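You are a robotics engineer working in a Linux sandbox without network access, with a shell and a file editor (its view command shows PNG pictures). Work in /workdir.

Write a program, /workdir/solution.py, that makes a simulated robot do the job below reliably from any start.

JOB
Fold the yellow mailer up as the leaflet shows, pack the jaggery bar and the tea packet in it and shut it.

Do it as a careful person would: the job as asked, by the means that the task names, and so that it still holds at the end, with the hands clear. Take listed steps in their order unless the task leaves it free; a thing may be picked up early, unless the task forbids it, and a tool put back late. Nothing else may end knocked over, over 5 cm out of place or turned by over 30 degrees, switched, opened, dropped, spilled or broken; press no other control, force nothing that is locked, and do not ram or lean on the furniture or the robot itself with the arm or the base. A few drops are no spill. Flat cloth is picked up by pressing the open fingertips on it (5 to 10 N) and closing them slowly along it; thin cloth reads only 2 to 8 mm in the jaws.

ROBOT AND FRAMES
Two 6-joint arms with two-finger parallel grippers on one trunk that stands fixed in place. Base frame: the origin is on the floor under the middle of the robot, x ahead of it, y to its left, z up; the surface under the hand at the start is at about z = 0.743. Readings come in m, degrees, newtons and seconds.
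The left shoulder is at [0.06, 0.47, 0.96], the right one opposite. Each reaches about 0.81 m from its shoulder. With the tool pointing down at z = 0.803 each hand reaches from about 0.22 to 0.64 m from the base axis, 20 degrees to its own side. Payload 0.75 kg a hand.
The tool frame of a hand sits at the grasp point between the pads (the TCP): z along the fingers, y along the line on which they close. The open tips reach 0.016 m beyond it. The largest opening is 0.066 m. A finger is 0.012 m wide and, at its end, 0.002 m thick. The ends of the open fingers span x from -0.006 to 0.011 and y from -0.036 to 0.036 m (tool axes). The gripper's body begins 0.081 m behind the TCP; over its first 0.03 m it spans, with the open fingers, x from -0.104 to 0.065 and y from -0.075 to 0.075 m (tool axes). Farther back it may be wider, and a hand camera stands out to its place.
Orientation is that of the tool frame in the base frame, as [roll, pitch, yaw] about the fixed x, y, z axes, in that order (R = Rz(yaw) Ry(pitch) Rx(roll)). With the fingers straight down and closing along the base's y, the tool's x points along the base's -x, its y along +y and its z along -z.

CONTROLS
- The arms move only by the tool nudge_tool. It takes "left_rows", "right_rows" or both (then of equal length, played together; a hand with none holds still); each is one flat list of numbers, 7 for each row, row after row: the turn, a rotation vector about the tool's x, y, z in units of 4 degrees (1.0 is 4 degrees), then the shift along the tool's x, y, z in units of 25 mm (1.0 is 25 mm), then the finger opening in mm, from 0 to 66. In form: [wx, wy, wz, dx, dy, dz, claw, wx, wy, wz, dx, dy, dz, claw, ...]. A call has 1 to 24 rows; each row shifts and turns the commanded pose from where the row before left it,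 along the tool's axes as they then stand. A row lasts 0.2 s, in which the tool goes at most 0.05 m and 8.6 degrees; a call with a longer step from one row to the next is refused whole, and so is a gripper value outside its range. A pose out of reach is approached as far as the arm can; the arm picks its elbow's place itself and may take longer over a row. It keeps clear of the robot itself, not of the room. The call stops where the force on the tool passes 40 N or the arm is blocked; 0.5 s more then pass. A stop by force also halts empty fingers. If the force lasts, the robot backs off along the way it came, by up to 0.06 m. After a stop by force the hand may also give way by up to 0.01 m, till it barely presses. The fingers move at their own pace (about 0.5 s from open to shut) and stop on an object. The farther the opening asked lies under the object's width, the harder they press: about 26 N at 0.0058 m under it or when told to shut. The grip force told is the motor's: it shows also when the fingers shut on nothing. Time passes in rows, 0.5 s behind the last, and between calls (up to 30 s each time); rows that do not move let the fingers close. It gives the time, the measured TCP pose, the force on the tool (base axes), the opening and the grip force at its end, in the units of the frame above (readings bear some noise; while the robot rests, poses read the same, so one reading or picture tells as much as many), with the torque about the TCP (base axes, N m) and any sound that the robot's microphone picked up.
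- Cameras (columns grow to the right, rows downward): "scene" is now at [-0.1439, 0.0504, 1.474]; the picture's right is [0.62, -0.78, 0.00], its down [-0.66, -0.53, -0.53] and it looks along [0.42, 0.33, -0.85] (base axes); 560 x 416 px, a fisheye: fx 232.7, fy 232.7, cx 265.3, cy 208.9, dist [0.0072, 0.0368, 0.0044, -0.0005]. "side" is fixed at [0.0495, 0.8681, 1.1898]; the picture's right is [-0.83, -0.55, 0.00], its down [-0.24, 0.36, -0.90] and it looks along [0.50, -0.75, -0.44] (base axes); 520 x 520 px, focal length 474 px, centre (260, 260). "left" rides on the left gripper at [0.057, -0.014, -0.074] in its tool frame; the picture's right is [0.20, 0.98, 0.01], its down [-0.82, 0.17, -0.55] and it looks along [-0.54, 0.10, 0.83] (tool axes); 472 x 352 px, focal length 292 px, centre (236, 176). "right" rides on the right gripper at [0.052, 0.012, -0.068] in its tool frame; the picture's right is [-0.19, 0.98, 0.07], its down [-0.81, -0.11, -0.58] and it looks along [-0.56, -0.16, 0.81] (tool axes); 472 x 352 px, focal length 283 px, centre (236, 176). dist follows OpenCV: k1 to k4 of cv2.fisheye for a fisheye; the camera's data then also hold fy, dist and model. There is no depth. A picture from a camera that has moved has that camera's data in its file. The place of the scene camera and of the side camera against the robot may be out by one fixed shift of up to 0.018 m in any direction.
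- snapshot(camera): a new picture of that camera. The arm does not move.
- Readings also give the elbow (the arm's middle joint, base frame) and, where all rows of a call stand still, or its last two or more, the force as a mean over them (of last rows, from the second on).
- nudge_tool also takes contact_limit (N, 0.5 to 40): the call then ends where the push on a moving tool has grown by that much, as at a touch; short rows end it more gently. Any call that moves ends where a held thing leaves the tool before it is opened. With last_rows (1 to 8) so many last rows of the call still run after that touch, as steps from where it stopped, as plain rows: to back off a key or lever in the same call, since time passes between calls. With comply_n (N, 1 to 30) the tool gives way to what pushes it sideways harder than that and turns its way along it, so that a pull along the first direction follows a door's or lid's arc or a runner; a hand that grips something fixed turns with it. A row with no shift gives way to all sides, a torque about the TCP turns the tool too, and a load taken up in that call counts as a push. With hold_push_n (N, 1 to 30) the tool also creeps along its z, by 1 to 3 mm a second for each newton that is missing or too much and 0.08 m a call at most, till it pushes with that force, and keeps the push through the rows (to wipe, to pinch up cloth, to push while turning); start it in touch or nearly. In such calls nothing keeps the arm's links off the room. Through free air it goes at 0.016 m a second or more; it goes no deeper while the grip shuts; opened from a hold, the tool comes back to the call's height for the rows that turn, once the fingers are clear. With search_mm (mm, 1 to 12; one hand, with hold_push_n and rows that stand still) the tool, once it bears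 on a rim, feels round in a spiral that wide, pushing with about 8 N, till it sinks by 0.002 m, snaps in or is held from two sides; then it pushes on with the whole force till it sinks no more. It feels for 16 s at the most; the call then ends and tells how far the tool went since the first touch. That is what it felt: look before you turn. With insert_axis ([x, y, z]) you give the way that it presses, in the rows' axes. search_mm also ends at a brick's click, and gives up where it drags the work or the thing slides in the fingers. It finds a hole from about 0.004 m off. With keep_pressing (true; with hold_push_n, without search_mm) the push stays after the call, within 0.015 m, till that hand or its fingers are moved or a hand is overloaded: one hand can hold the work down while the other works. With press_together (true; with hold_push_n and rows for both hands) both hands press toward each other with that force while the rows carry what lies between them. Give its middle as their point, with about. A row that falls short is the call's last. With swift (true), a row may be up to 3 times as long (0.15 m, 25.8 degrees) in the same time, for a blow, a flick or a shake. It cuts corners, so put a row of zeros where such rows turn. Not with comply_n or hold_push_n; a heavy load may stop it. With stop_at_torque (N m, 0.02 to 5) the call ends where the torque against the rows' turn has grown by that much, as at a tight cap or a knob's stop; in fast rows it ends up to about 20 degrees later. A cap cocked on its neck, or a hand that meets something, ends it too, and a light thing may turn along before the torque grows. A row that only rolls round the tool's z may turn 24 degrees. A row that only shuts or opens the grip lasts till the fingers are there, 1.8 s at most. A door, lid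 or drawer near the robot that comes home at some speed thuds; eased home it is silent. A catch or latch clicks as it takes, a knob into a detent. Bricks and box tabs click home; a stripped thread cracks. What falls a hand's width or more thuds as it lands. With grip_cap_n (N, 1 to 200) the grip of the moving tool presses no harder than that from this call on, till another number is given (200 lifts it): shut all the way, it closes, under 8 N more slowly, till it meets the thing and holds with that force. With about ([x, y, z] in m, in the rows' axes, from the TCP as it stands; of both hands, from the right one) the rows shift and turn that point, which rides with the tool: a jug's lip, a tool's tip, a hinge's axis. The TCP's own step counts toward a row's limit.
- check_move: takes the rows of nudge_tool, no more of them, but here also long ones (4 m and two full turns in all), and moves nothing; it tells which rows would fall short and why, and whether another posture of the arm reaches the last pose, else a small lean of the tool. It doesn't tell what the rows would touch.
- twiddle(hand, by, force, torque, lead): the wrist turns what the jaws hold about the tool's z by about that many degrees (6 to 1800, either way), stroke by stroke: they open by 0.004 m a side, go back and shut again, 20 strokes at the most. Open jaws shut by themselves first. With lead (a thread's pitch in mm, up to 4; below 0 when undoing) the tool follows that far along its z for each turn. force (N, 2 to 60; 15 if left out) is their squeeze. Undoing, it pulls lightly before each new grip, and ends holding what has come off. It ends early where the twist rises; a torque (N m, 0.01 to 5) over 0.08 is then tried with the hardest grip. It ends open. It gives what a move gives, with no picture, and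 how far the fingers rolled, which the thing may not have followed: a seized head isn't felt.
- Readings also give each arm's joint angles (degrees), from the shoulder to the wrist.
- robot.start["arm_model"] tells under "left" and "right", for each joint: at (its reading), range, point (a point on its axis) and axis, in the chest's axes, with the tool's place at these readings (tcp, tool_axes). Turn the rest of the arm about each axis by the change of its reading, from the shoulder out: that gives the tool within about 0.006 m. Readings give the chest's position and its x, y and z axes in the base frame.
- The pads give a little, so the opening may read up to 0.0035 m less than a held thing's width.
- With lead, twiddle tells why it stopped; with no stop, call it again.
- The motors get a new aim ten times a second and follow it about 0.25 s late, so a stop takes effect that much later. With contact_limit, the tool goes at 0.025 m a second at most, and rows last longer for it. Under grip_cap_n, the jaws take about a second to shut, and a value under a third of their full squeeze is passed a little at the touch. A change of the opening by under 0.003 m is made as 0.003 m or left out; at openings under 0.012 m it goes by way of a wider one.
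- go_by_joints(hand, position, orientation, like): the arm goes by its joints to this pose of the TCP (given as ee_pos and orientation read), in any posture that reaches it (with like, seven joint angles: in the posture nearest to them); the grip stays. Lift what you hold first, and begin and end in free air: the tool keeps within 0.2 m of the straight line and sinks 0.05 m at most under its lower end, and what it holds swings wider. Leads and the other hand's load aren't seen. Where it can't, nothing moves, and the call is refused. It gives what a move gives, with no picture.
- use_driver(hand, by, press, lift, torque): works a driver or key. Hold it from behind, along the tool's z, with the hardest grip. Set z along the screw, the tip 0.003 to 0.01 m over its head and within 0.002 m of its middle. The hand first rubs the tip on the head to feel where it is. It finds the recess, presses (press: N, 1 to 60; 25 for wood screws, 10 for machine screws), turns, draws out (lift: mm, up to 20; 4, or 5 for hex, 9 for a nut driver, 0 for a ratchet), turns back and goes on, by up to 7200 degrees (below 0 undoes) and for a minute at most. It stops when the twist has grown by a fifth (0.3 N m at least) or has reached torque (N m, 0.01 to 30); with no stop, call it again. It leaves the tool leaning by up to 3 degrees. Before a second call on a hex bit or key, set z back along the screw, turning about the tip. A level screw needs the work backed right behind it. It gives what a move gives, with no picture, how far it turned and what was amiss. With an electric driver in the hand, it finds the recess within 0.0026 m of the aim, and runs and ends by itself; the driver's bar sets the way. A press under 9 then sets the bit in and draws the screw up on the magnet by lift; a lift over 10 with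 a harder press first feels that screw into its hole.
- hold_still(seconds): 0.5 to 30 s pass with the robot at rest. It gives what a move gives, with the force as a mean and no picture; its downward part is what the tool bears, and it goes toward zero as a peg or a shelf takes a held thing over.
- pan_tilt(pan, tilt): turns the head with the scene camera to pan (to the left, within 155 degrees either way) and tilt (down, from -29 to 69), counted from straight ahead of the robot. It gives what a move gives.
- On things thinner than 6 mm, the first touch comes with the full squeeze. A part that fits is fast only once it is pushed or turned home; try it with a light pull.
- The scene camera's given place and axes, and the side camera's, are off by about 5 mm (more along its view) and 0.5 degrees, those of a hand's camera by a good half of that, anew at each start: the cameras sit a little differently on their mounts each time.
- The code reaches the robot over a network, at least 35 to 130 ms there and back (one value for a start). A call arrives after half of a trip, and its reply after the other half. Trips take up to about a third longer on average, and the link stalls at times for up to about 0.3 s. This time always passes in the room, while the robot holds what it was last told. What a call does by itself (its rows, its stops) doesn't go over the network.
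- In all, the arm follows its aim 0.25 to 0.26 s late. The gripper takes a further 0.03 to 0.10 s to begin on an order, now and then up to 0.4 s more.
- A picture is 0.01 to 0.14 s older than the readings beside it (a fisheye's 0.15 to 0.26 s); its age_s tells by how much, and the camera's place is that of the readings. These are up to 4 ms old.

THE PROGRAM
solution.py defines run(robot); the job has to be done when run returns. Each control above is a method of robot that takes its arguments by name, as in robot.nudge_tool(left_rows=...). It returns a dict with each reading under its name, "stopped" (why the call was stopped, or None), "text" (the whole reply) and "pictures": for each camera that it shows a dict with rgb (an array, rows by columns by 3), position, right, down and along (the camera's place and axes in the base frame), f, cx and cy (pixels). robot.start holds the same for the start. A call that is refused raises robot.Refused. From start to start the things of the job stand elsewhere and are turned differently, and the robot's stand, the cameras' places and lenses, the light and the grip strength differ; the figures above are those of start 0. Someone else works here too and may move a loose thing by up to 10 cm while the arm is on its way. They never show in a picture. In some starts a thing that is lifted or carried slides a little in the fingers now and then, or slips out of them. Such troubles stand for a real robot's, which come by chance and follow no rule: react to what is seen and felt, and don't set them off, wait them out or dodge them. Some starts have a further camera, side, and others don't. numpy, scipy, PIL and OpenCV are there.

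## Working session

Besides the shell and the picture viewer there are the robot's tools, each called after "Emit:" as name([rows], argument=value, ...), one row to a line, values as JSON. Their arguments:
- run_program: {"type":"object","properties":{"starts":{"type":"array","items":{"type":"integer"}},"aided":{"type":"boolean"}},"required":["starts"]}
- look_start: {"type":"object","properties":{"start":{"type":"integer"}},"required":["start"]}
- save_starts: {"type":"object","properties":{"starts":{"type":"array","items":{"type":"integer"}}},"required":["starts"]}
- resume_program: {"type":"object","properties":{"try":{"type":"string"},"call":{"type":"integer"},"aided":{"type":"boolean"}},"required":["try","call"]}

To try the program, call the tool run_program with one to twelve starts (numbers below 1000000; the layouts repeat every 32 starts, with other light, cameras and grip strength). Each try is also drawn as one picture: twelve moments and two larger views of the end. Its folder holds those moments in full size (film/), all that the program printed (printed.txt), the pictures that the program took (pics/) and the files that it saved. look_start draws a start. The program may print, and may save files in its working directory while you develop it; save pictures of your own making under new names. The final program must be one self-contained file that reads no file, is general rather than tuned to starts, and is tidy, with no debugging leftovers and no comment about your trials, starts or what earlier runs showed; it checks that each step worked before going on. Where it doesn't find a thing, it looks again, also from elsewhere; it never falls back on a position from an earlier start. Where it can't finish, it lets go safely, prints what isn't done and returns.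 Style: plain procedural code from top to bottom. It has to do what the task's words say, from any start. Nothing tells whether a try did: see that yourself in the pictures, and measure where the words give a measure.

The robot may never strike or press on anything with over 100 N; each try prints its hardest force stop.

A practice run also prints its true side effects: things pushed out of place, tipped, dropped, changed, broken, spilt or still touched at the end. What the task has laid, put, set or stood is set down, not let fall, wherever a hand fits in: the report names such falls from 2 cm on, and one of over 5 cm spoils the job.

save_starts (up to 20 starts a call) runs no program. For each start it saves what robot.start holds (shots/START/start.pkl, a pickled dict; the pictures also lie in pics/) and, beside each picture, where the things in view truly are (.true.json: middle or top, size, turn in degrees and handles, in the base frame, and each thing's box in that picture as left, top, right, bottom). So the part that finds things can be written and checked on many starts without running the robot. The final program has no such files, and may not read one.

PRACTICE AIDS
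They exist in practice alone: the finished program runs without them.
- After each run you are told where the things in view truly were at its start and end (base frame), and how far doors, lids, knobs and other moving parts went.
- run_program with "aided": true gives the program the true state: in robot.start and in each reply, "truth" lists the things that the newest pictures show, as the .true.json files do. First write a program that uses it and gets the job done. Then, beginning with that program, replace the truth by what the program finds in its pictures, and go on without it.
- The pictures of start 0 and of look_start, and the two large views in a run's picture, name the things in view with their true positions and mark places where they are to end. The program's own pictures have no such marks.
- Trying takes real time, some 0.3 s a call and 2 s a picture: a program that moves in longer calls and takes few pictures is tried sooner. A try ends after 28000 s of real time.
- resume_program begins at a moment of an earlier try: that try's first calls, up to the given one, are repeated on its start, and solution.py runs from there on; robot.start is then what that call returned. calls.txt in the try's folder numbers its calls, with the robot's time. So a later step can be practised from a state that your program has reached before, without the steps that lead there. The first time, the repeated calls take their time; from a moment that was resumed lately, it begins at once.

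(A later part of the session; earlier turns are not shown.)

```bash
cd /workdir; cat src/h_run.py
```

```text
# ---------------------------------------------------------------- the steps of the job

def survey(guesses=({},)):
    """Look over the table with the arms out of the way."""
    for hand in HANDS:
        park(hand)
    view = look(guesses)
    state["packets"] = {name: find_packet(view, name) for name in state["packets"]}
    map_table(view)
    return view


def get_bearings():
    """Find the blank, and learn from its known outline where the cameras and the fingers truly are."""
    call("pan_tilt", pan=5 + 12 * state["failures"], tilt=55)
    for hand in HANDS:
        park(hand)
    above = take("scene")
    learn_colours([above])
    search_box(add_colours(above), range(-180, 180, 6))
    spreads = {"box": [30, 30, 10], **SPREADS}
    fit([above], spreads, [20, 14, 8, 5])
    views, place = [survey()], state["box"]
    for hand in HANDS:
        own = []
        for q in viewing_postures(hand, 10):
            go_to_posture(hand, q, 66)
            call("hold_still", seconds=0.5)
            own.append(take(hand))
        learn_colours(own)
        views += [add_colours(view) for view in own] + [survey()]
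        check(is_at(place, 4), "the blank has been moved")
    fit(views, spreads, [60, 60, 50, 40, 30, 20])
    shares = fit(views, spreads, [20, 12, 8, 5, 3])[:, 0]
    calibrated(shares) #D
    check(np.percentile(shares, 30) > 0.6, "the pictures of the blank do not agree")
    survey()


def raise_back_wall():
    wing, fork = pry_way((182, WING_CREASE), (0, 1), 56.7, 25, -1, 17), fork_way(78 if state["failures"] else 106)
    on_floor, on_side = pin_ways([(-15, -60)], (80, 62, 45), 50, 27), pin_ways([(0, -180)], (80, 62, 45), 45, 27)
    survey(any_of(back=range(0, 100, 5)) if state["failures"] else as_believed())
    make_room([("right", *on_floor), ("right", *on_side), ("left", wing), ("left", fork), ("left", pusher_way(30))],
              (370, 170, 0))
    if fold("back") < 15:
        if fold("left wing") < 25:
            pry(wing, 10)
        approach("left", fork)
        pin(on_floor)
        work("left", fork[1:2], free=True)
        settle("left")
        work("left", fork[2:5], 20)
        st('under', 'left', 'right') #D
        work("left", fork[5:16], 70)
        st('forked', 'left') #D
        work("left", fork[16:], free=True)
        withdraw("right", 0)
        state["folds"].update({"back": 30, "left wing": 9})
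        look(any_of(back=range(0, 70, 5)))
        if fold("back") < 15:
            survey([{"left wing": angle} for angle in (0, 40)])
            raise Trouble("the lid did not come up")
    for _ in range(2):
        if fold("back") < 85:
            pusher = pusher_way(fold("back"))
            pin(on_side)
            approach("left", pusher)
            work("left", pusher[1:2], free=True)
            work("left", pusher[2:15], 70)
            for push in range(12, 50, 3):
                work("left", [pusher_at(150, push=push)])
                if np.linalg.norm(force("left")) > 25:
                    break
            call("hold_still", seconds=12)
            st(f'pressed {push}', 'left') #D
            work("left", pusher[15:], 80, free=True)
            withdraw("right", 0)
            state["folds"].update({"back": 86, "left back ear": -15, "right back ear": -15})
            look(any_of(back=range(30, 130, 5)))
    check(fold("back") > 75, "the back wall does not stay up")


def raise_front_wall():
    notch, chisel = pry_way((-HALF_DEPTH, 0), FRONT, 56, 24, 1, 21), chisel_way()
    on_side = pin_ways([(-5, -110), (-5, -128)], (80, 70), 52, 36)
    survey(any_of(front=range(0, 56, 5)))
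    if fold("front") > 35:
        return
    make_room([("right", *on_side), ("left", notch), ("left", chisel)], (465, 185, 0))
    if fold("front") < 10:
        pry(notch, 14)
        state["folds"]["front"] = 6
    approach("left", chisel)
    pin(on_side)
    work("left", chisel[1:2], free=True)
    settle("left")
    work("left", chisel[2:4], 15)
    st('under', 'left', 'right') #D
    work("left", chisel[4:15], 40)
    work("left", chisel[15:18], 30)
    grip("left", 0)
    st(f'pinched w{width("left"):.1f}', 'left') #D
    check(width("left") > 1, "the front wall did not come up")
    withdraw("right", 130)
    work("left", chisel[18:24])
    work("left", chisel[24:])
    state["folds"]["front"] = 52
    let_go("left")


def fold_flap(hand, way):
    """Plough a flap round and pinch it flat on its wall."""
    approach(hand, way)
    cut_short("out of reach", work, hand, way[1:2], free=True)
    work(hand, way[2:-1], 50)
    st('ploughed', hand) #D
    work(hand, way[-1:], 25)
    grip(hand, 0, 20)
    st(f'flap shut w{width(hand):.1f}', hand) #D
    check(4 < width(hand) < 14, "a flap did not fold")


def leave_flap(hand, shift=(0, 0, 0)):
    """Open and draw back. A shift of the jaws gives the flap room to spring up between them."""
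    start = arms[hand]["goal"]
    T = frame(state["box"][:3, :3] @ shift) @ start
    move(hand, [(blend(start, T, 0.3), 30), (T, 66), (backed(T, 25), 66), (backed(T, 75), 66)], 50, free=True)


def squeeze(way, speed, **options):
    """Card that gives way in the left hand's jaws can pass for a thing that has dropped out; then go on."""
    for _ in range(3):
        if not cut_short("left the tool", work, "left", way, speed, **options):
            return
        say('  gave way') #D


def roll_side(side):
    """Get under the side's edge while the right hand lifts the mailer, and roll it over the ears."""
    way, held = roll_way(side), arms["right"]["goal"]
    approach("left", way)
    move("right", [(raised(held, 32 * (fold(side + " outer") < 25)), 0)])
    work("left", way[1:3], 50, free=True)
    st('under', 'left') #D
    move("right", [(held, 0)], 50)
    work("left", way[3:], 50)
    st(f'rolled w{width("left"):.0f}', 'left') #D


def press_tabs_home(side):
    """A low pinch brings the tabs over their slots; then the jaws stroke down the wall till the tabs click."""
    squeeze([astride(side, 9, 14)], 20)
    squeeze([astride(side, 9, 0), astride(side, 16, 0)], 10, grip_cap_n=200)
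    st(f'shut w{width("left"):.1f}', 'left') #D
    check(width("left") > 5, "the side did not come up")
    for _ in range(4):
        grip("left", 14)
        work("left", [astride(side, 22, 14)], 30)
        squeeze([astride(side, 22, 0)], 20, grip_cap_n=14)
        for height in (10, 6):
            squeeze([astride(side, height, 0, 20)], 20)
        st(f'down w{width("left"):.1f} g{state["reading"]["left_finger_force"]:.0f}', 'left') #D
        squeeze([astride(side, 8, 0)], 100)
        if state["clicked"]:
            break
    grip("left", 36)
    work("left", [(backed(astride(side, 8, 0)[0], 85), 36)], free=True)


def side_states(side):
    """Flat, sprung back and locked."""
    return [dict(zip((side + " outer", side + " top", side + " inner"), angles))
            for angles in ((0, 0, 0), (25, 5, 5), (51, 35, 68), (90, 80, 100))]


def is_locked(side):
    """The side stands and its tabs were heard, or else it has been pressed home over and over."""
    return fold(side + " outer") > 75 and (state["clicked"] or state["failures"] > 2)


def close_side(side):
    for wall in ("front", "back"):
        ear = "%s %s ear" % (side, wall)
        if fold(ear) < 70:
            fold_flap("left", ear_way(side, wall))
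            leave_flap("left", (-21, 0, 11) if wall == "back" else (0, 0, 0))
            state["folds"][ear] = 90
    if side == "left":
        hold_wall("left", unbend_way())
        let_go("left", 60, 40)
        state["folds"].update({"back": 90, "left wing": 0})
    roll_side(side)
    press_tabs_home(side)
    state["folds"].update(side_states(side)[-1], back=90)
    let_go("right", 110)
    survey(side_states(side))
    check(is_locked(side), "the %s side's tabs do not hold" % side)
    state["folds"].update(side_states(side)[-1])


def side_tasks(side, hold):
    ways = [roll_way(side) + [astride(side, 6, 0, 20)], ear_way(side, "front"), ear_way(side, "back")]
    ways += [unbend_way()] * (side == "left")
    return [("right", hold)] + [("left", way) for way in ways]


def close_left_side():
    hold = hold_way("right", 48, -38, 90)
    state["folds"]["front"] = 52
    survey(side_states("left") if state["failures"] else as_believed("back"))
    if is_locked("left"):
        state["folds"].update(side_states("left")[-1], front=90, back=90)
        return
    lift = hold_way("left", 0, 38)
    room = room_for(side_tasks("left", hold) + [("left", hold_way("left", 0, 38, 90))], {"front": 90})
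    carry(find_place(room, (415, 165, 0)), [lift])
    state["folds"]["front"] = 90
    hold_wall("right", hold)
    let_go("left", 80)
    close_side("left")


def close_right_side():
    hold = hold_way("left", 42, 8)
    if state["failures"]:
        survey(side_states("right"))
    if is_locked("right"):
        state["folds"].update(side_states("right")[-1])
        return
    make_room(side_tasks("right", hold), (385, 55, 175))
    approach("left", [(raised(ear_way("right", "front")[0][0], 60), 66)])
    hold_wall("right", hold)
    close_side("right")


def fold_lid_flaps():
    hold = hold_way("right", 42, -8)
    state["folds"]["left wing"] = min(fold("left wing"), 100)
    survey(any_of(lid=(-24, 0), tuck=(0, 30, 60)) if state["failures"] else as_believed("lid"))
    make_room([("right", hold), ("right", wing_way("right")), ("left", tuck_way()), ("left", wing_way("left"))],
              (380, 150, -5))
    tuck = tuck_way()
    approach("left", tuck)
    hold_wall("right", hold)
    if fold("tuck") < 45:
        work("left", tuck[:2], free=True)
        grip("left", 0)
        check(width("left") > 1, "the jaws missed the tuck flap")
        work("left", tuck[2:12])
        st('tuck', 'left') #D
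        work("left", tuck[12:])
        let_go("left", 60, 34)
        state["folds"]["tuck"] = 60
        look(as_believed("lid"))

    wing = wing_way("left")
    fold_flap("left", wing)
    grip("left", 0)
    work("left", [(tilted_with_lid(wing[-1][0], a), 0) for a in range(-5, -51, -9)])
    call("hold_still", seconds=4)
    work("left", [(tilted_with_lid(wing[-1][0], a), 0) for a in (-45, -35, -24)])
    state["folds"].update({"left wing": 172, "lid": -24})
    let_go("right", 110)
    fold_flap("right", wing_way("right"))
    for hand in HANDS:
        leave_flap(hand)
        state["folds"][hand + " wing"] = 100


def choose_grasp(packet, level):
    """The right hand's pose round a packet, and its way with it onto that level in the mailer."""
    options = []
    for lean, tip, flip, towards in product((0, 18, -20, -35), (0, 10), (1, -1), (0, 180)):
        R = rot_z(np.radians(towards)) @ rot_x(np.radians(-flip * tip)) @ attitude(0, lean, 0)
        grasp, stow = flat_frame(*packet[:3]) @ at((0, 0, PACKET_FOOT + 9), R), stow_way(level + 12, lean, flip)
        margin = min(follow("right", densely(poses))[1] for poses in ([grasp, raised(grasp, 110)], poses_of(stow)))
        options.append((min(margin, 7) - abs(lean) / 20 - tip / 8, grasp, stow))
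    say('  grasp', np.argmax([o[0] for o in options]), round(max(o[0] for o in options))) #D
    return max(options, key=lambda option: option[0])[1:]


def overlap(view, name, packet):
    """How well a patch of the packet's colour matches the packet at its place, from 0 to 1."""
    outline = cv2.convexHull(np.int32(project(view["lens"], place_of(view), packet_points(packet))))
    expected, free = filled(view["shape"], outline), robot_depth(view) == FAR
    patches = [filled(view["shape"], cv2.convexHull(patch)) for patch in packet_patches(view, name)]
    return max([(seen & expected & free).sum() / ((seen | expected) & free).sum() for seen in patches], default=0)


def seek_packet(name):
    """Look closely with the right hand's camera where the packet was seen from above, or else round about."""
    spots = [(430, -200), (400, -60), (560, -130), (330, -300), (540, -330)]
    if state["packets"][name] is not None:
        spots = [state["packets"][name][:2]] * 2 + spots
    for count, spot in enumerate(spots, state["failures"]):
        for _ in range(2):
            middle = np.array([*spot, PACKET_TOP])
            R = poke_at("right", middle)[:3, :3] @ rot_z(np.radians((0, 70, -70)[count % 3]))
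            travel("right", [viewing_pose("right", middle, R, 250)], 66)
            call("hold_still", seconds=0.5)
            packet = find_packet(take("right"), name)
            if packet is None:
                break
            if np.linalg.norm(packet[:2] - spot) < 30:
                return packet
            spot = packet[:2]
    raise Trouble("the %s is not seen" % name)


def pack(name):
    packet, level = seek_packet(name), CARD + 21 * (len(PACKETS) - len(state["packets"]))
    found(name, packet) #D
    grasp, stow = choose_grasp(packet, level)
    opening = min(packet[4] + 14, 66)
    travel("right", [raised(grasp, 35), grasp], opening)
    settle("right", 1.5)
    check(overlap(take("right"), name, packet) > 0.72, "the %s has been moved" % name)
    move("right", [(grasp, opening)], 60, free=True)
    grip("right", 0, 6)
    held = width("right")
    check(abs(held - packet[4]) < 10, "the jaws missed the %s" % name)
    state["taken at"] = grasp
    move("right", [(raised(grasp, 110), 0)])
    approach("right", stow)
    work("right", stow[:3], free=True)
    settle("right", 2)
    check(width("right") > held - 8, "the %s slipped out" % name)
    work("right", stow[3:], 40)
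    st(f'in {held:.1f} {width("right"):.1f}', 'right') #D
    check(width("right") > held - 8, "the %s slipped out" % name)
    grip("right", held + 8)
    del state["packets"][name], state["taken at"]
    work("right", [(T, held + 8) for T, _ in stow[-2::-1]], 60, free=True)


def put_back():
    """Set down a packet that is still in the right hand where it was taken."""
    grasp = state.pop("taken at", None)
    if grasp is not None and width("right") > 15:
        T = arms["right"]["goal"]
        move("right", [(backed(T, max(110 - T[2, 3], 0)), 0)])
        travel("right", [raised(grasp, 60), grasp], 0)
        move("right", [(raised(grasp, 2), 0)], 40)


def turn_for_packing():
    stows = [stow_way(15, lean, flip) for lean, flip in product((0, -20), (1, -1))]
    closing = [closer_at(a) for a in (-35, 0, 45, 90)]
    make_room([("right", *stows), ("right", front_way() + steering_way()), ("left", closing)], (360, 50, 90))


def pack_goods():
    survey()
    turn_for_packing()
    view = survey()
    for name in [name for name in PACKETS if name in state["packets"]]:
        if state["packets"][name] is None and shows_inside(view, name):
            del state["packets"][name]
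            continue
        pack(name)
        view = survey()
        if not shows_inside(view, name) and find_packet(view, name) is not None:
            state["packets"][name] = None
            raise Trouble("the %s lies outside the mailer" % name)


def tuck_in():
    """The left hand brings the lid down while the right one steadies the mailer and steers the tuck flap."""
    closing = [closer_at(a, 2) for a in np.linspace(min(fold("lid"), 45) - 6, 45, 9)]
    front, steering = front_way(), steering_way()
    approach("left", [closer_at(a) for a in (fold("lid") - 14, 45, 90)])
    approach("right", front + steering)
    work("right", front[1:2], free=True)
    for hand in HANDS:
        settle(hand, 1.5)
    work("right", front[2:3], 20)
    work("left", closing, 50)
    state["folds"]["lid"] = 43
    st('half', 'left', 'right') #D
    work("right", front[3:] + steering[:3], free=True)
    settle("right", 1.5)
    look(as_believed("lid"))
    work("left", closing[-1:], 30)
    work("right", steering[3:8], 30)
    st('steered', 'left', 'right') #D
    move_together({"left": placed([closer_at(row[0], 3) for row in TUCKING]), "right": placed(steering[8:12])}, 20)
    st('tucked', 'left', 'right') #D
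    work("right", steering[12:], free=True)


def lid_angle():
    """Seen from behind the mailer, the lid's front edge stands out against the table."""
    survey()
    travel("left", [state["box"] @ viewing_pose("left", WALL * UP, attitude(180, 20, 0), 260)], 66)
    call("hold_still", seconds=0.5)
    view = take("left")
    search_folds(view, any_of(lid=range(30, 93, 2)))
    fit([view], {"box": [5, 5, 2], "lid": 5}, [10, 6, 4, 3], 3)
    say('  lid', round(fold("lid")), ang('lid')) #D
    park("left")
    return fold("lid")


def shut_lid():
    survey(any_of(lid=range(-30, 91, 6), tuck=(0, 30, 60, 90)) if state["failures"] else as_believed("lid"))
    if fold("lid") < 0:
        turn_for_packing()
    if fold("lid") < 60:
        tuck_in()
    else:
        approach("left", [closer_at(a) for a in (fold("lid") - 20, 90)])
    work("left", [closer_at(a, push) for a, push in ((76, 3), (84, 4), (90, 5), (90, 15))], 20)
    call("hold_still", seconds=15)
    st('pressed', 'left') #D
    work("left", [closer_at(90), closer_at(86)], 10)
    state["folds"].update({"lid": 90, "tuck": 88})
    withdraw("left", 60, 40)
    withdraw("right", 60, 0)
    look(any_of(lid=range(30, 91, 10)))
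    check(lid_angle() > 85, "the lid does not stay shut")


STEPS = (("finding the blank", get_bearings), ("raising the back wall", raise_back_wall),
         ("raising the front wall", raise_front_wall), ("closing the left side", close_left_side),
         ("closing the right side", close_right_side), ("folding the lid's flaps", fold_lid_flaps),
         ("packing the jaggery bar and the tea packet", pack_goods), ("shutting the lid", shut_lid))


def free_hands():
    for hand in HANDS:
        try:
            put_back()
            if pose(hand)[2, 3] < 160 or width(hand) < 20:
                let_go(hand, 80, min(width(hand) + 22, 66))
        except Trouble as trouble:
            print("The %s hand could not draw back: %s" % (hand, trouble))


def begin(robot):
    state.clear()
    state.update(robot=robot, reading=robot.start, box=flat_frame(380, 100, 0), folds=dict.fromkeys(PANELS, 0.0),
                 errors={name: 0 * SPREADS[name] for name in SPREADS}, colours={}, packets=dict.fromkeys(PACKETS),
                 things=cKDTree([-FAR * UP]), step=0, failures=0, clicked=False)
    for hand in HANDS:
        picture = robot.start["pictures"].get(hand) or call("snapshot", camera=hand)["pictures"][hand]
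        arms[hand] = dict(arm_with(hand, state["errors"][hand]), opening=min(66.0, width(hand)),
                          mount=inverse(read_pose(hand)) @ stated_place(picture))
        forget_aim(hand)


def run(robot):
    begin(robot)
    resume() #D
    while state["step"] < len(STEPS) and state["failures"] < 6:
        try:
            if not next_step(): return #D
            STEPS[state["step"]][1]()
            state.update(step=state["step"] + 1, failures=0, clicked=False)
        except Trouble as trouble:
            troubled(trouble) #D
            print("Trouble in %s: %s" % (STEPS[state["step"]][0], trouble))
            state["failures"] += 1
            free_hands()
    left_undone = [what for what, _ in STEPS[state["step"]:]]
    print("Not done: " + ", ".join(left_undone) if left_undone else "The mailer is folded, packed and shut.")
```

```bash
cd /workdir; cat src/e_see.py
```

```text
# ---------------------------------------------------------------- pictures

TABLE_GUESS = frame((0, 0, -741))
PIXEL, FAR = 3.0, 1e4

# What is not known of the cameras and arms: a camera's shift and turn; for a hand also six joint offsets and
# the shift and turn of the arm's foot. These are the sizes to be expected.
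HAND_SPREAD = np.array([3, 3, 6, 0.3, 0.3, 0.3] + [1.2, 0.8, 0.8, 3, 2.5, 3] + [4, 4, 9, 0.5, 0.5, 0.5])
SPREADS = {"scene": np.array([12, 12, 14, 0.5, 0.5, 0.5]), "left": HAND_SPREAD, "right": HAND_SPREAD}


def stated_place(picture):
    u, _, vt = np.linalg.svd(np.column_stack([picture["right"], picture["down"], picture["along"]]))
    return frame(np.array(picture["position"]) * 1000, u @ vt)


def from_above(picture):
    """The head's picture as a plain camera at the same place would take it, looking straight down."""
    placed = stated_place(picture)
    x, y, height = apply(TABLE_GUESS, placed[:3, 3])
    lens = height / PIXEL, np.array([720 - y, 1000 - x]) / PIXEL
    R = np.array([[0.0, -1, 0], [-1, 0, 0], [0, 0, -1]])
    seen = rays(lens, pixel_grid((300, 450))) @ R.T @ placed[:3, :3]
    angle = np.arccos(seen[..., 2])
    if picture.get("model") == "fisheye":
        radius = angle * np.polyval([*picture["dist"][::-1], 1], angle ** 2)
    else:
        radius = np.tan(np.minimum(angle, 1.4))
    focal = [picture["f"], picture.get("fy", picture["f"])]
    source = unit(seen[..., :2]) * radius[..., None] * focal + [picture["cx"], picture["cy"]]
    rgb = cv2.remap(np.float32(picture["rgb"]), np.float32(source), None, cv2.INTER_CUBIC)
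    return np.maximum(rgb, 0), lens, frame((x, y, height), R)


def pixel_grid(shape, step=1):
    return np.mgrid[:shape[0]:step, :shape[1]:step][::-1].transpose(1, 2, 0) + (step - 1) / 2


def rays(lens, pixels):
    return unit(np.concatenate([(pixels - lens[1]) / lens[0], np.ones(pixels.shape[:-1] + (1,))], -1))


def project(lens, T, points):
    seen = (points - T[:3, 3]) @ T[:3, :3]
    return lens[1] + lens[0] * seen[..., :2] / np.maximum(seen[..., 2:], 0.05 * np.linalg.norm(seen, axis=-1)[..., None])


def on_plane(lens, T, pixels, height=0.0):
    along = rays(lens, pixels) @ T[:3, :3].T
    return T[:3, 3] + along * (height - T[2, 3]) / np.minimum(along[..., 2:], -0.02)


def sample(image, pixels):
    return map_coordinates(image, [pixels[..., 1], pixels[..., 0]], order=1, mode="nearest")


def arm_with(hand, errors):
    foot = frame(shoulder(hand))
    return dict(base=TABLE_GUESS @ foot @ small_move(errors[12:]) @ inverse(foot), offsets=np.radians(errors[6:12]))


def place_of(view, errors=None):
    camera = view["camera"]
    errors = state["errors"][camera] if errors is None else errors
    if camera == "scene":
        return view["placed"] @ small_move(errors)
    arm = arm_with(camera, errors)
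    tip = arm["base"] @ chain(camera, view["joints"][camera] + arm["offsets"])[0]
    return tip @ arms[camera]["mount"] @ small_move(errors)


def make_view(camera, picture):
    """A picture as a plain camera takes it, and the arms as they stand in it."""
    if camera == "scene":
        rgb, lens, placed = from_above(picture)
    else:
        rgb, placed = np.float32(picture["rgb"]), None
        lens = picture["f"], np.array([picture["cx"], picture["cy"]]) - 0.5
    return dict(camera=camera, lens=lens, placed=placed, shape=rgb.shape[:2], rgb=cv2.GaussianBlur(rgb, (0, 0), 0.8) + 4,
                joints={hand: read_joints(hand) for hand in HANDS}, openings={hand: width(hand) for hand in HANDS})


def learn_colours(views):
    """The table's tint in one camera's views, and how far and which way the mailer's yellow lies from it."""
    colours = []
    for view in views:
        spots = on_plane(view["lens"], place_of(view), pixel_grid(view["shape"]))
        colours.append(view["rgb"][(np.abs(spots[..., :2] - [450, 100]) < [190, 450]).all(axis=-1) & (robot_depth(view) == FAR)])
    tints = np.log(np.vstack(colours))
    tints -= tints[:, 1:2]
    table = np.median(tints[tints[:, 0] < np.percentile(tints[:, 0], 12) + 0.1], axis=0)
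    warm, _, cold = (tints - table).T
    yellow = warm / 2 - cold > 0.45
    check(yellow.any(), "nothing yellow is seen")
    strength, hue = (np.median(measure[yellow]) for measure in (warm / 2 - cold, np.arctan2(warm, -cold)))
    state["colours"][views[0]["camera"]] = np.exp(table), np.clip(strength, 0.7, 1.2), max(hue, 0.1)


def add_colours(view):
    table, strength, hue = state["colours"][view["camera"]]
    red, green, blue = np.moveaxis(view["rgb"] / table, -1, 0)
    warm, cold = np.log(red / green), np.log(blue / green)
    like_hue = np.clip((np.degrees(hue - np.arctan2(warm, -cold)) + 15) / 5, 0, 1) * np.clip(warm / hue * 5, 0, 1)
    view.update(warm=warm, cold=cold, glow=(red + green) / 2 - blue,
                yellow=np.clip((warm / 2 - cold) / strength * 4 - 1.2, 0, 1) * like_hue)
    return view


def take(camera):
    view = make_view(camera, call("snapshot", camera=camera)["pictures"][camera])
    return add_colours(view) if camera in state["colours"] else view


def robot_depth(view, margin=3):
    """For each pixel, how far off it may meet one of the arms or the robot's platform."""
    T, shape = place_of(view), view["shape"]
    along = rays(view["lens"], pixel_grid(shape, 4)) @ T[:3, :3].T
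    level = on_plane(view["lens"], T, pixel_grid(shape, 4), min(PLATFORM_TOP, T[2, 3] / 2))
    depth = np.where(level[..., 0] < PLATFORM_EDGE + 20, 0, FAR)
    for hand in HANDS:
        centres, radii = arm_balls(hand, view["joints"][hand], view["openings"][hand])
        for centre, radius in zip(centres[0] - T[:3, 3], radii):
            distance = np.linalg.norm(centre)
            radius += distance / 100 + (0 if hand == view["camera"] else margin)
            if distance > radius + 12:
                hit = along @ centre > np.sqrt(distance ** 2 - radius ** 2)
                depth[hit] = np.minimum(depth[hit], distance - radius)
    return cv2.resize(depth, None, fx=4, fy=4, interpolation=cv2.INTER_NEAREST)[:shape[0], :shape[1]]


# ---------------------------------------------------------------- finding the mailer

def facing_frames(frames, T):
    """The panels' frames, moved to the face that the camera at T sees."""
    frames = np.array(list(frames.values()))
    normals = frames[:, :3, 2]
    above = np.einsum("ij,ij->i", T[:3, 3] - frames[:, :3, 3], normals) > CARD / 2
    frames[:, :3, 3] += normals * np.where(above, CARD / 2, -CARD / 2)[:, None]
    return frames


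def silhouette(view, T, frames):
    mask = np.zeros(view["shape"], np.uint8)
    for F, (_, _, _, outline) in zip(facing_frames(frames, T), PANELS.values()):
        cv2.fillConvexPoly(mask, np.int32(project(view["lens"], T, apply(F, outline)) * 16), 1, shift=4)
    return mask


def rim_at(frames, T, chosen, out=0.0):
    F = facing_frames(frames, T)[RIM_PANELS[chosen]]
    return np.einsum("nij,nj->ni", F[:, :3, :3], (RIM_POINTS + out)[chosen]) + F[:, :3, 3]


def find_edges(view, T, frames, reach):
    """Where the yellow ends, within `reach` of each rim point that should lie on the mailer's outline."""
    lens, everything = view["lens"], np.arange(len(RIM_POINTS))
    points = rim_at(frames, T, everything)
    pixels, distance = project(lens, T, points), np.linalg.norm(points - T[:3, 3], axis=1)
    along, out = (project(lens, T, rim_at(frames, T, everything, step)) - pixels
                  for step in (np.cross(RIM_OUTWARDS, UP), RIM_OUTWARDS))
    normals = unit(along[:, ::-1] * [1, -1])
    normals *= np.sign((normals * out).sum(axis=1))[:, None]
    mask = cv2.morphologyEx(silhouette(view, T, frames), cv2.MORPH_CLOSE, np.ones((3, 3))).astype(float)
    size = np.array(mask.shape[::-1])
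    free = np.max([sample(mask, pixels + normals * k) for k in (2.5, 4, 6)], axis=0) < 0.3
    chosen = everything[free & ((pixels > 4) & (pixels < size - 5)).all(axis=1) & ((points - T[:3, 3]) @ T[:3, 2] > 50)]
    pixels, normals, scale = pixels[chosen], normals[chosen], distance[chosen] / lens[0]

    span = np.clip(reach / scale, 2.5, 45)
    steps = np.arange(-span.max(initial=3), span.max(initial=3) + 0.1, 0.5)
    window = np.arange(-3, 3.1, 0.5)
    lines = pixels[:, None] + normals[:, None] * np.r_[steps[0] + window[:6], steps, steps[-1] + window[7:]][:, None]
    profile = np.lib.stride_tricks.sliding_window_view(sample(view["yellow"], lines), len(window), axis=1)
    fall = profile @ -window / window[7:].sum() * (np.abs(steps) <= span[:, None])
    best = (fall - 0.3 * np.abs(steps) / span[:, None]).argmax(axis=1)
    found = pixels + normals * steps[best, None]
    for _ in range(2):
        glow = sample(view["glow"], found[:, None] + normals[:, None] * window[:, None])
        level = np.clip((glow - glow[:, -1:]) / np.maximum(glow[:, :1] - glow[:, -1:], 1), 0, 1)
        found = found + normals * (level.mean(axis=1, keepdims=True) - 0.5) * 6.5
    good = ((sample(view["yellow"], found - 3 * normals) > 0.7) & (sample(view["yellow"], found + 4 * normals) < 0.3)
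            & (sample(view["robot"], found + normals) > distance[chosen]) & ((found > 3) & (found < size - 4)).all(axis=1))
    expected = (sample(view["robot"], pixels) > distance[chosen]).sum()
    return dict(chosen=chosen[good], found=found[good], normals=normals[good] * scale[good, None], expected=expected)


def fit(views, spreads, reaches, noise=6.0):
    """Adjust the box's place, folds and cameras named in `spreads` till the outline lies on the pictures' edges.
    Returns for each view the share of the outline that fits, and its length."""
    now = {"box": np.array([*state["box"][:2, 3], heading_of(state["box"])]), **state["errors"],
           **{name: np.array([angle]) for name, angle in state["folds"].items()}}
    owners = [name for name in spreads for _ in now[name]]
    sigma = np.concatenate([np.broadcast_to(spreads[name], now[name].shape) for name in spreads])
    x = np.concatenate([now[name] for name in spreads])
    expected = np.where([name in SPREADS for name in owners], 0, x)

    def model(x):
        values = {**now, **dict(zip(spreads, np.split(x, np.cumsum([len(now[name]) for name in spreads]))))}
        return values, panel_frames(flat_frame(*values["box"]), {name: values[name][0] for name in PANELS})

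    def misses(view, edge, values, frames):
        T = place_of(view, values[view["camera"]])
        off = project(view["lens"], T, rim_at(frames, T, edge["chosen"])) - edge["found"]
        return (off * edge["normals"]).sum(axis=1)

    for view in views:
        view["robot"] = robot_depth(view)
    for reach in reaches:
        values, frames = model(x)
        edges = [find_edges(view, place_of(view, values[view["camera"]]), frames, reach) for view in views]
        base = [misses(view, edge, values, frames) for view, edge in zip(views, edges)]
        columns = []
        for owner, step in zip(owners, np.eye(len(x)) * 0.01):
            moved = model(x + step)
            columns.append(np.concatenate([b * 0 if owner in SPREADS and owner != view["camera"] else
                                           misses(view, edge, *moved) - b for view, edge, b in zip(views, edges, base)]))
        J, r, change = np.array(columns).T * 100, np.concatenate(base), np.zeros(len(x))
        for scale in np.geomspace(reach, reach / 5, 6):
            weights = 1 / (1 + ((r + J @ change) / scale) ** 2) / noise ** 2
            change = -np.linalg.solve(J.T * weights @ J + np.diag(sigma ** -2.0),
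                                      J.T @ (weights * r) + (x - expected) / sigma ** 2)
        x = x + change
    values, frames = model(x)
    state["box"] = flat_frame(*values["box"])
    state["folds"] = {name: float(values[name][0]) for name in PANELS}
    state["errors"] = {name: values[name] for name in SPREADS}
    for hand in HANDS:
        arms[hand].update(arm_with(hand, values[hand]))
        arms[hand]["goal"] = pose_at(hand, arms[hand]["q"])
    for view, edge in zip(views, edges): view['edge'] = edge; view['res'] = misses(view, edge, values, frames) #D
    counts = [(np.abs(misses(view, edge, values, frames)) < 3).sum() for view, edge in zip(views, edges)]
    return np.array([(count / max(edge["expected"], 1), 5 * count) for count, edge in zip(counts, edges)])


def evidence(view):
    """1 where the picture is yellow, -1 where it is not, 0 where the robot may hide it."""
    return np.float32(np.where(view["yellow"] > 0.5, 1, np.where(robot_depth(view) < FAR, 0, -1)))


def search_box(view, turns):
    """Slide and turn the mailer's outline over the view from above to where it covers the yellow best."""
    T, votes, found = place_of(view), cv2.copyMakeBorder(evidence(view), *[40] * 4, cv2.BORDER_CONSTANT), []
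    for angle in turns:
        box = state["box"] @ flat_frame(0, 0, angle)
        mask = silhouette(view, T, panel_frames(box, state["folds"]))
        x, y, w, h = cv2.boundingRect(mask)
        _, score, _, corner = cv2.minMaxLoc(cv2.matchTemplate(votes, np.float32(mask[y:y + h, x:x + w]), cv2.TM_CCORR))
        before, after = on_plane(view["lens"], T, np.array([(x, y), np.subtract(corner, 40)]))
        found.append((score, frame(after - before) @ box))
    state["box"] = max(found, key=lambda option: option[0])[1]


def search_folds(view, guesses):
    """Of these guesses at some folds, keep the one with which the mailer covers the yellow best."""
    T, votes, believed = place_of(view), evidence(view), state["folds"]

    def cover(folds):
        change = sum(abs(folds[name] - believed[name]) for name in folds)
        return votes[silhouette(view, T, panel_frames(state["box"], folds)) > 0].sum() - change / 4

    state["folds"] = max([believed] + [{**believed, **guess} for guess in guesses], key=cover)


def any_of(**angles):
    return [dict(zip(angles, values)) for values in product(*angles.values())]


def as_believed(*names):
    return [{name: fold(name) for name in names}]


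def slack():
    """How far the folds that are free to spring may be from where they are believed to be."""
    if fold("back") < 15:
        return {}
    flaps = [name for name in PANELS if name.endswith(("ear", "wing", "tuck"))]
    return {**dict.fromkeys(("front", "back"), 1 if fold("left outer") > 80 else 5), "lid": 3, **dict.fromkeys(flaps, 8)}


def look(guesses=({},)):
    """Find the mailer anew from above, and the folds that are guessed at, starting from the best guess."""
    view, before, results = take("scene"), {"box": state["box"], "folds": state["folds"]}, []
    loose = guesses[0]
    for turns in ((), range(-30, 31, 5), range(-180, 180, 6)):
        state.update(before)
        if turns:
            search_box(view, turns)
        search_folds(view, guesses)
        share, length = fit([view], {"box": [15, 15, 5], **slack(), **dict.fromkeys(loose, 8)}, [20, 14, 8, 5], 3)[0]
        state["folds"] = {**before["folds"], **{name: state["folds"][name] for name in loose}}
        results.append((length - 60 * len(results), share, {name: state[name] for name in before}))
        if share > 0.7:
            break
    length, share, best = max(results, key=lambda result: result[0])
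    state.update(best if length > 200 and share > 0.3 else before)
    looked(share, length, loose) #D
    if state["box"] is before["box"]:
        raise Trouble("the mailer is not seen")
    return view


# ---------------------------------------------------------------- finding the other things

PACKETS = ("jaggery bar", "tea packet")
PACKET_FOOT, PACKET_TOP = 4.0, 24.0
TRAY_SIZE = (190, 125)


def shaped(mask, operation, size):
    return cv2.morphologyEx(np.uint8(mask), operation, cv2.getStructuringElement(cv2.MORPH_ELLIPSE, (size, size))) > 0


def outlines(mask):
    return [c[:, 0] for c in cv2.findContours(np.uint8(mask), cv2.RETR_EXTERNAL, cv2.CHAIN_APPROX_NONE)[0]]


def filled(shape, outline):
    return cv2.fillPoly(np.zeros(shape, np.uint8), [np.int32(outline)], 1) > 0


def mailer_mask(view):
    return silhouette(view, place_of(view), panel_frames(state["box"], state["folds"])) > 0


def packet_colour(view, name, strength):
    """What is at least that strongly of the packet's colour: green for tea, brown for jaggery."""
    warm, cold = view["warm"] / strength, view["cold"] / strength
    if name == "tea packet":
        return (warm + cold < -0.22) & (warm < -0.04)
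    return (warm - cold / 2 > 0.5) & (warm > 0.33)


def packet_patches(view, name):
    """Outlines of the packet's colour outside the mailer, from faint to strong."""
    outside = ~shaped(mailer_mask(view), cv2.MORPH_DILATE, 7)
    masks = [packet_colour(view, name, strength) & outside for strength in np.geomspace(1, 3.2, 7)]
    return [patch for mask in masks for patch in outlines(shaped(shaped(mask, cv2.MORPH_CLOSE, 9), cv2.MORPH_OPEN, 3))]


def shows_inside(view, name):
    """Whether the packet shows through the mailer's mouth in the view from above."""
    corners = apply(state["box"], PANELS["floor"][3] + WALL * UP)
    mouth = filled(view["shape"], project(view["lens"], place_of(view), corners))
    shown = packet_colour(view, name, 1) & (view["yellow"] < 0.5) & mouth
    return shaped(shown, cv2.MORPH_OPEN, 3).sum() * PIXEL ** 2 > 700


def packet_points(packet, count=2):
    """Points through a packet, which is given as x, y, heading, length and width."""
    grid = np.mgrid[-0.5:0.5:count * 1j, -0.5:0.5:count * 1j, PACKET_FOOT:PACKET_TOP:2j].reshape(3, -1).T
    return apply(flat_frame(*packet[:3]), grid * [*packet[3:], 1])


def find_packet(view, name):
    """The patch of the packet's colour that is most like a flat block of its size within the right arm's reach."""
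    T, lens, found = place_of(view), view["lens"], []
    directions = np.array(cos_sin(np.arange(0, 360, 10)))
    for outline in packet_patches(view, name):
        spots = on_plane(lens, T, outline, PACKET_TOP - 5)
        (x, y), sides, heading = cv2.minAreaRect(np.float32(spots[:, :2]))
        if not (75 < max(sides) < 145 and 35 < min(sides) < 85) or np.hypot(*([x, y] - shoulder("right")[:2])) > 700:
            continue
        scale, reach = np.linalg.norm(spots[0] - T[:3, 3]) / lens[0], (outline @ directions).max(axis=0)

        def misses(p):
            core = packet_points(p - [0, 0, 0, 6 * scale, 6 * scale])
            return np.r_[(project(lens, T, core) @ directions).max(axis=0) + 3 - reach, (p[3] - 2 * p[4]) / scale] * scale

        best = least_squares(misses, [x, y, heading + 90 * (sides[1] > sides[0]), 102, 51], loss="soft_l1")
        found.append(((np.std(best.fun) + max(abs(best.x[3] - 104) - 13, 0) / 2) / (1.5 + scale), best.x))
    misfit, packet = min(found, key=lambda option: option[0], default=(np.inf, None))
    state['misfit'] = misfit #D
    return packet if misfit < 1 else None


def map_table(view):
    """The table's edges, and points on the things that stand on it besides the mailer.
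    The packets' tray mirrors the table, so it is placed by the packets."""
    shape = view["shape"]
    spots = on_plane(view["lens"], place_of(view), pixel_grid(shape))
    tint = np.hypot(*(cv2.GaussianBlur(np.float32(c), (0, 0), 1.2) for c in (view["warm"], 0.7 * view["cold"])))
    bare = shaped(tint < 0.11, cv2.MORPH_OPEN, 7)
    mailer = shaped(mailer_mask(view), cv2.MORPH_DILATE, 15)
    patches = [outline for outline in outlines(bare) if cv2.contourArea(outline) > 600]
    corners = cv2.approxPolyDP(cv2.convexHull(np.vstack(patches)), 1.5, True)[:, 0]
    rim = spots[corners[:, 1], corners[:, 0], :2]
    outwards = unit((np.roll(rim, -1, axis=0) - rim)[:, ::-1] * [1, -1])
    outwards *= np.sign(outwards[0] @ (rim[0] - rim.mean(axis=0)))
    state["edges"] = np.c_[outwards, (outwards * rim).sum(axis=1)]

    taken = shaped(filled(shape, corners) & ~bare & ~mailer & (robot_depth(view, 12) == FAR), cv2.MORPH_OPEN, 9)
    packets = [packet for packet in state["packets"].values() if packet is not None]
    blocks = [packet_points(packet, 8) for packet in packets]
    if len(packets) == 2 and np.linalg.norm((packets[0] - packets[1])[:2]) < 125:
        x, y = (packets[0] - packets[1])[:2]
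        state["tray"] = [*(packets[0] + packets[1])[:2] / 2, np.degrees(np.arctan2(y, x)), *TRAY_SIZE]
    tops = np.full(shape, 60.0)
    if "tray" in state:
        blocks.append(packet_points(state["tray"], 16) * [1, 1, 0.5])
        tops[np.linalg.norm(spots[..., :2] - state["tray"][:2], axis=-1) < 130] = 14
    for packet in packets:
        tops[np.linalg.norm(spots[..., :2] - packet[:2], axis=-1) < 105] = 14
    for outline in outlines(taken & (tops > 14)):
        if max(cv2.minAreaRect(outline)[1]) * PIXEL > 310:
            tops[filled(shape, outline)] = 250
    slope = 10 + 3 * PIXEL * cv2.distanceTransform(np.uint8(taken), cv2.DIST_L2, 3)
    spots[..., 2] = np.minimum(tops, slope)
    state["things"] = cKDTree(np.vstack([spots[::3, ::3][taken[::3, ::3]], *blocks, -FAR * UP]))
```

```bash
cd /workdir; cat dev/build.py dev/d.sh dev/ed.py dev/dry.py; ls /tmp/rec_old
```

```text
import sys,glob,pickle,base64,zlib,re
# build.py final | build.py 'python code or file' [run call]
s=''.join(open(f).read().strip('\n')+'\n\n\n' for f in sorted(glob.glob('/workdir/src/*.py')))
if sys.argv[1]=='final': s=''.join(l for l in s.splitlines(True) if not l.rstrip().endswith('#D'))
else:
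    R=''
    if len(sys.argv)>2:
        n=int(sys.argv[3]);e=pickle.load(open(glob.glob(f'/workdir/runs/{sys.argv[2]}/log.pkl')[0],'rb'))[n]
        R=base64.b64encode(zlib.compress(pickle.dumps(dict(arms=e['arms'],state=e['state'],n=n)))).decode()
    s+=f'RESUME={R!r}\n'+open('/workdir/dev/dbg.py').read()+(open('/workdir/dev/'+sys.argv[1]).read() if sys.argv[1].endswith('.py') else sys.argv[1])
compile(s,'solution.py','exec')
open('/workdir/solution.py','w').write(s.rstrip()+'\n')
#!/bin/sh
cd /workdir/dev; export OMP_NUM_THREADS=1 OPENBLAS_NUM_THREADS=1; timeout 570 python3 dry.py "$@" | sed -E -e 's/\[(370 170|465 185|415 165)\] 0\/8//g; s/\[385 55\] 175\/8//; s/\[380 150\] -5\/8//; s/\[360 50\] 90\/8//g; s/ +/ /g'
import glob
def _f(a):
    fs=[f for f in glob.glob('/workdir/src/*.py') if a in open(f).read()];assert len(fs)==1,(a,fs);return fs[0]
def sub(a,b,new):
    f=_f(a);s=open(f).read();i=s.index(a);j=s.index(b,i) if b else len(s);open(f,'w').write(s[:i]+new+s[j:])
def rep(a,b):
    f=_f(a);s=open(f).read();open(f,'w').write(s.replace(a,b))
# dry.py layouts... : the whole program on ideal kinematics; prints places, tight spots, near collisions
import sys,pickle,glob,numpy as np,traceback,time
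from scipy.spatial.transform import Rotation
SRC=compile(''.join(open(f).read().strip('\n')+'\n\n\n' for f in sorted(glob.glob('/workdir/src/*.py'))),'solution.py','exec');M=pickle.load(open('/workdir/dev/maps.pkl','rb'))
def dry(s):
    REC=[];g={};exec(SRC,g);out=[];st,arms=g['state'],g['arms'];near={};T=[0]
    class Fake:
        start=pickle.load(open(f'/workdir/shots/{s}/start.pkl','rb'));Refused=ValueError
        def __getattr__(s,n): return lambda **a: dict(st['reading'],stopped=None,text='',heard='click')
    def play(tracks,free=False,**o):
        REC.append((tracks,free,o));r=st['reading']=dict(st['reading']);n=max(map(len,tracks.values()));T[0]+=n*.2+.7
        where=next(f'{f.name}:{f.lineno}' for f in traceback.extract_stack()[::-1] if f.filename=='solution.py' and f.name not in('move','move_together','work','travel','go_to_posture','approach','withdraw','let_go','grip','settle','pin','park'))
        for i in range(n):
            for h,t in tracks.items():
                q,w,p=t[min(i,len(t)-1)];j=np.degrees(np.abs(q-arms[h]['q']).max())
                if j>25: near[where,h[0]+'jump']=min(-j,near.get((where,h[0]+'jump'),0))
                arms[h].update(q=q,opening=w,push=np.array(p),goal=g['pose_at'](h,q))
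                P=g['chain'](h,q)[0];r[h+'_ee_pos']=(P[:3,3]-16*P[:3,2])/1000;r[h+'_orientation']=Rotation.from_matrix(P[:3,:3]).as_euler('xyz',degrees=True)
                r[h+'_joint angles']=np.insert(np.degrees(q),2,0);r[h+'_width']=w/1000
                if 0 and where.split(':')[0] not in ('fold_flap','leave_flap','roll_side','survey','fold_lid_flaps'): near[where.split(':')[0],h[0]+'up']=0
            B={h:g['arm_balls'](h,arms[h]['q'],arms[h]['opening']) for h in arms};(a,ra),(b,rb)=B.values()
            for k,d,lim in [('arms',(np.linalg.norm(a[0][:,None]-b[0],axis=2)-ra[:,None]-rb).min(),12)]+[x for h in tracks for x in(('plat',g['platform_gap'](*B[h]),18),('thing',g['things_gap'](*B[h]) if 'pack' not in where else 9,0))]:
                if d<lim: near[where,k]=min(d,near.get((where,k),99))
        if any(f.name in('go_to_posture','slide_to') for f in traceback.extract_stack()) and not any(arms[h]['push'].any() for h in tracks) and len(tracks)==1:
            for h in tracks:
                c,r=B[h];d=(g['cKDTree'](g['mailer_points'](st['box'],st['folds'])).query(c[0])[0]-r).min()
                if d<12: near[where,'card']=min(d,near.get((where,'card'),99))
    def check(c,t):
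        if not c and ('reach' in t or 'room' in t): raise g['Trouble'](t)
    nop=lambda *a,**k:None
    def say(*a):
        t=' '.join(' '.join(map(str,a)).split()).replace('.','').replace('[ ','[').replace('place ','').replace(' room ','/')
        if 'slid' not in t: out.append(t)
    g.update(play=play,check=check,look=nop,st=nop,say=say,ints=nop,found=nop,take=nop,map_table=nop,find_packet=lambda v,n:M[s]['packets'][n],overlap=lambda *a:1,shows_inside=lambda v,n:n not in st['packets'],search_folds=nop,fit=nop,ang=nop)
    g['begin'](Fake());st.update(M[s]);st['packets']=dict(st['packets']);t0=time.time()
    try:
        g['survey']()
        for k,(_,f) in enumerate(g['STEPS'][1:]): out.append(f'|{k+1}');f()
    except Exception as e: out.append('!! '+repr(e)+' '.join(f'{f.name}:{f.lineno}' for f in traceback.extract_tb(sys.exc_info()[2])[1:4]))
    pickle.dump(REC,open(f'/tmp/rec/{s}.pkl','wb'))
    return f'{s}: '+' '.join(out)+f' t{T[0]:.0f} cpu{time.time()-t0:.0f}'+'\n    '*bool(near)+'; '.join(f'{w} {k} {d:.0f}' for (w,k),d in near.items())
if __name__=='__main__':
    import multiprocessing as mp
    for r in mp.Pool(2).imap(dry,[int(a) for a in sys.argv[1:]] or range(32)): print(r,flush=True)
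0.pkl
1.pkl
10.pkl
24.pkl
28.pkl
5.pkl
```

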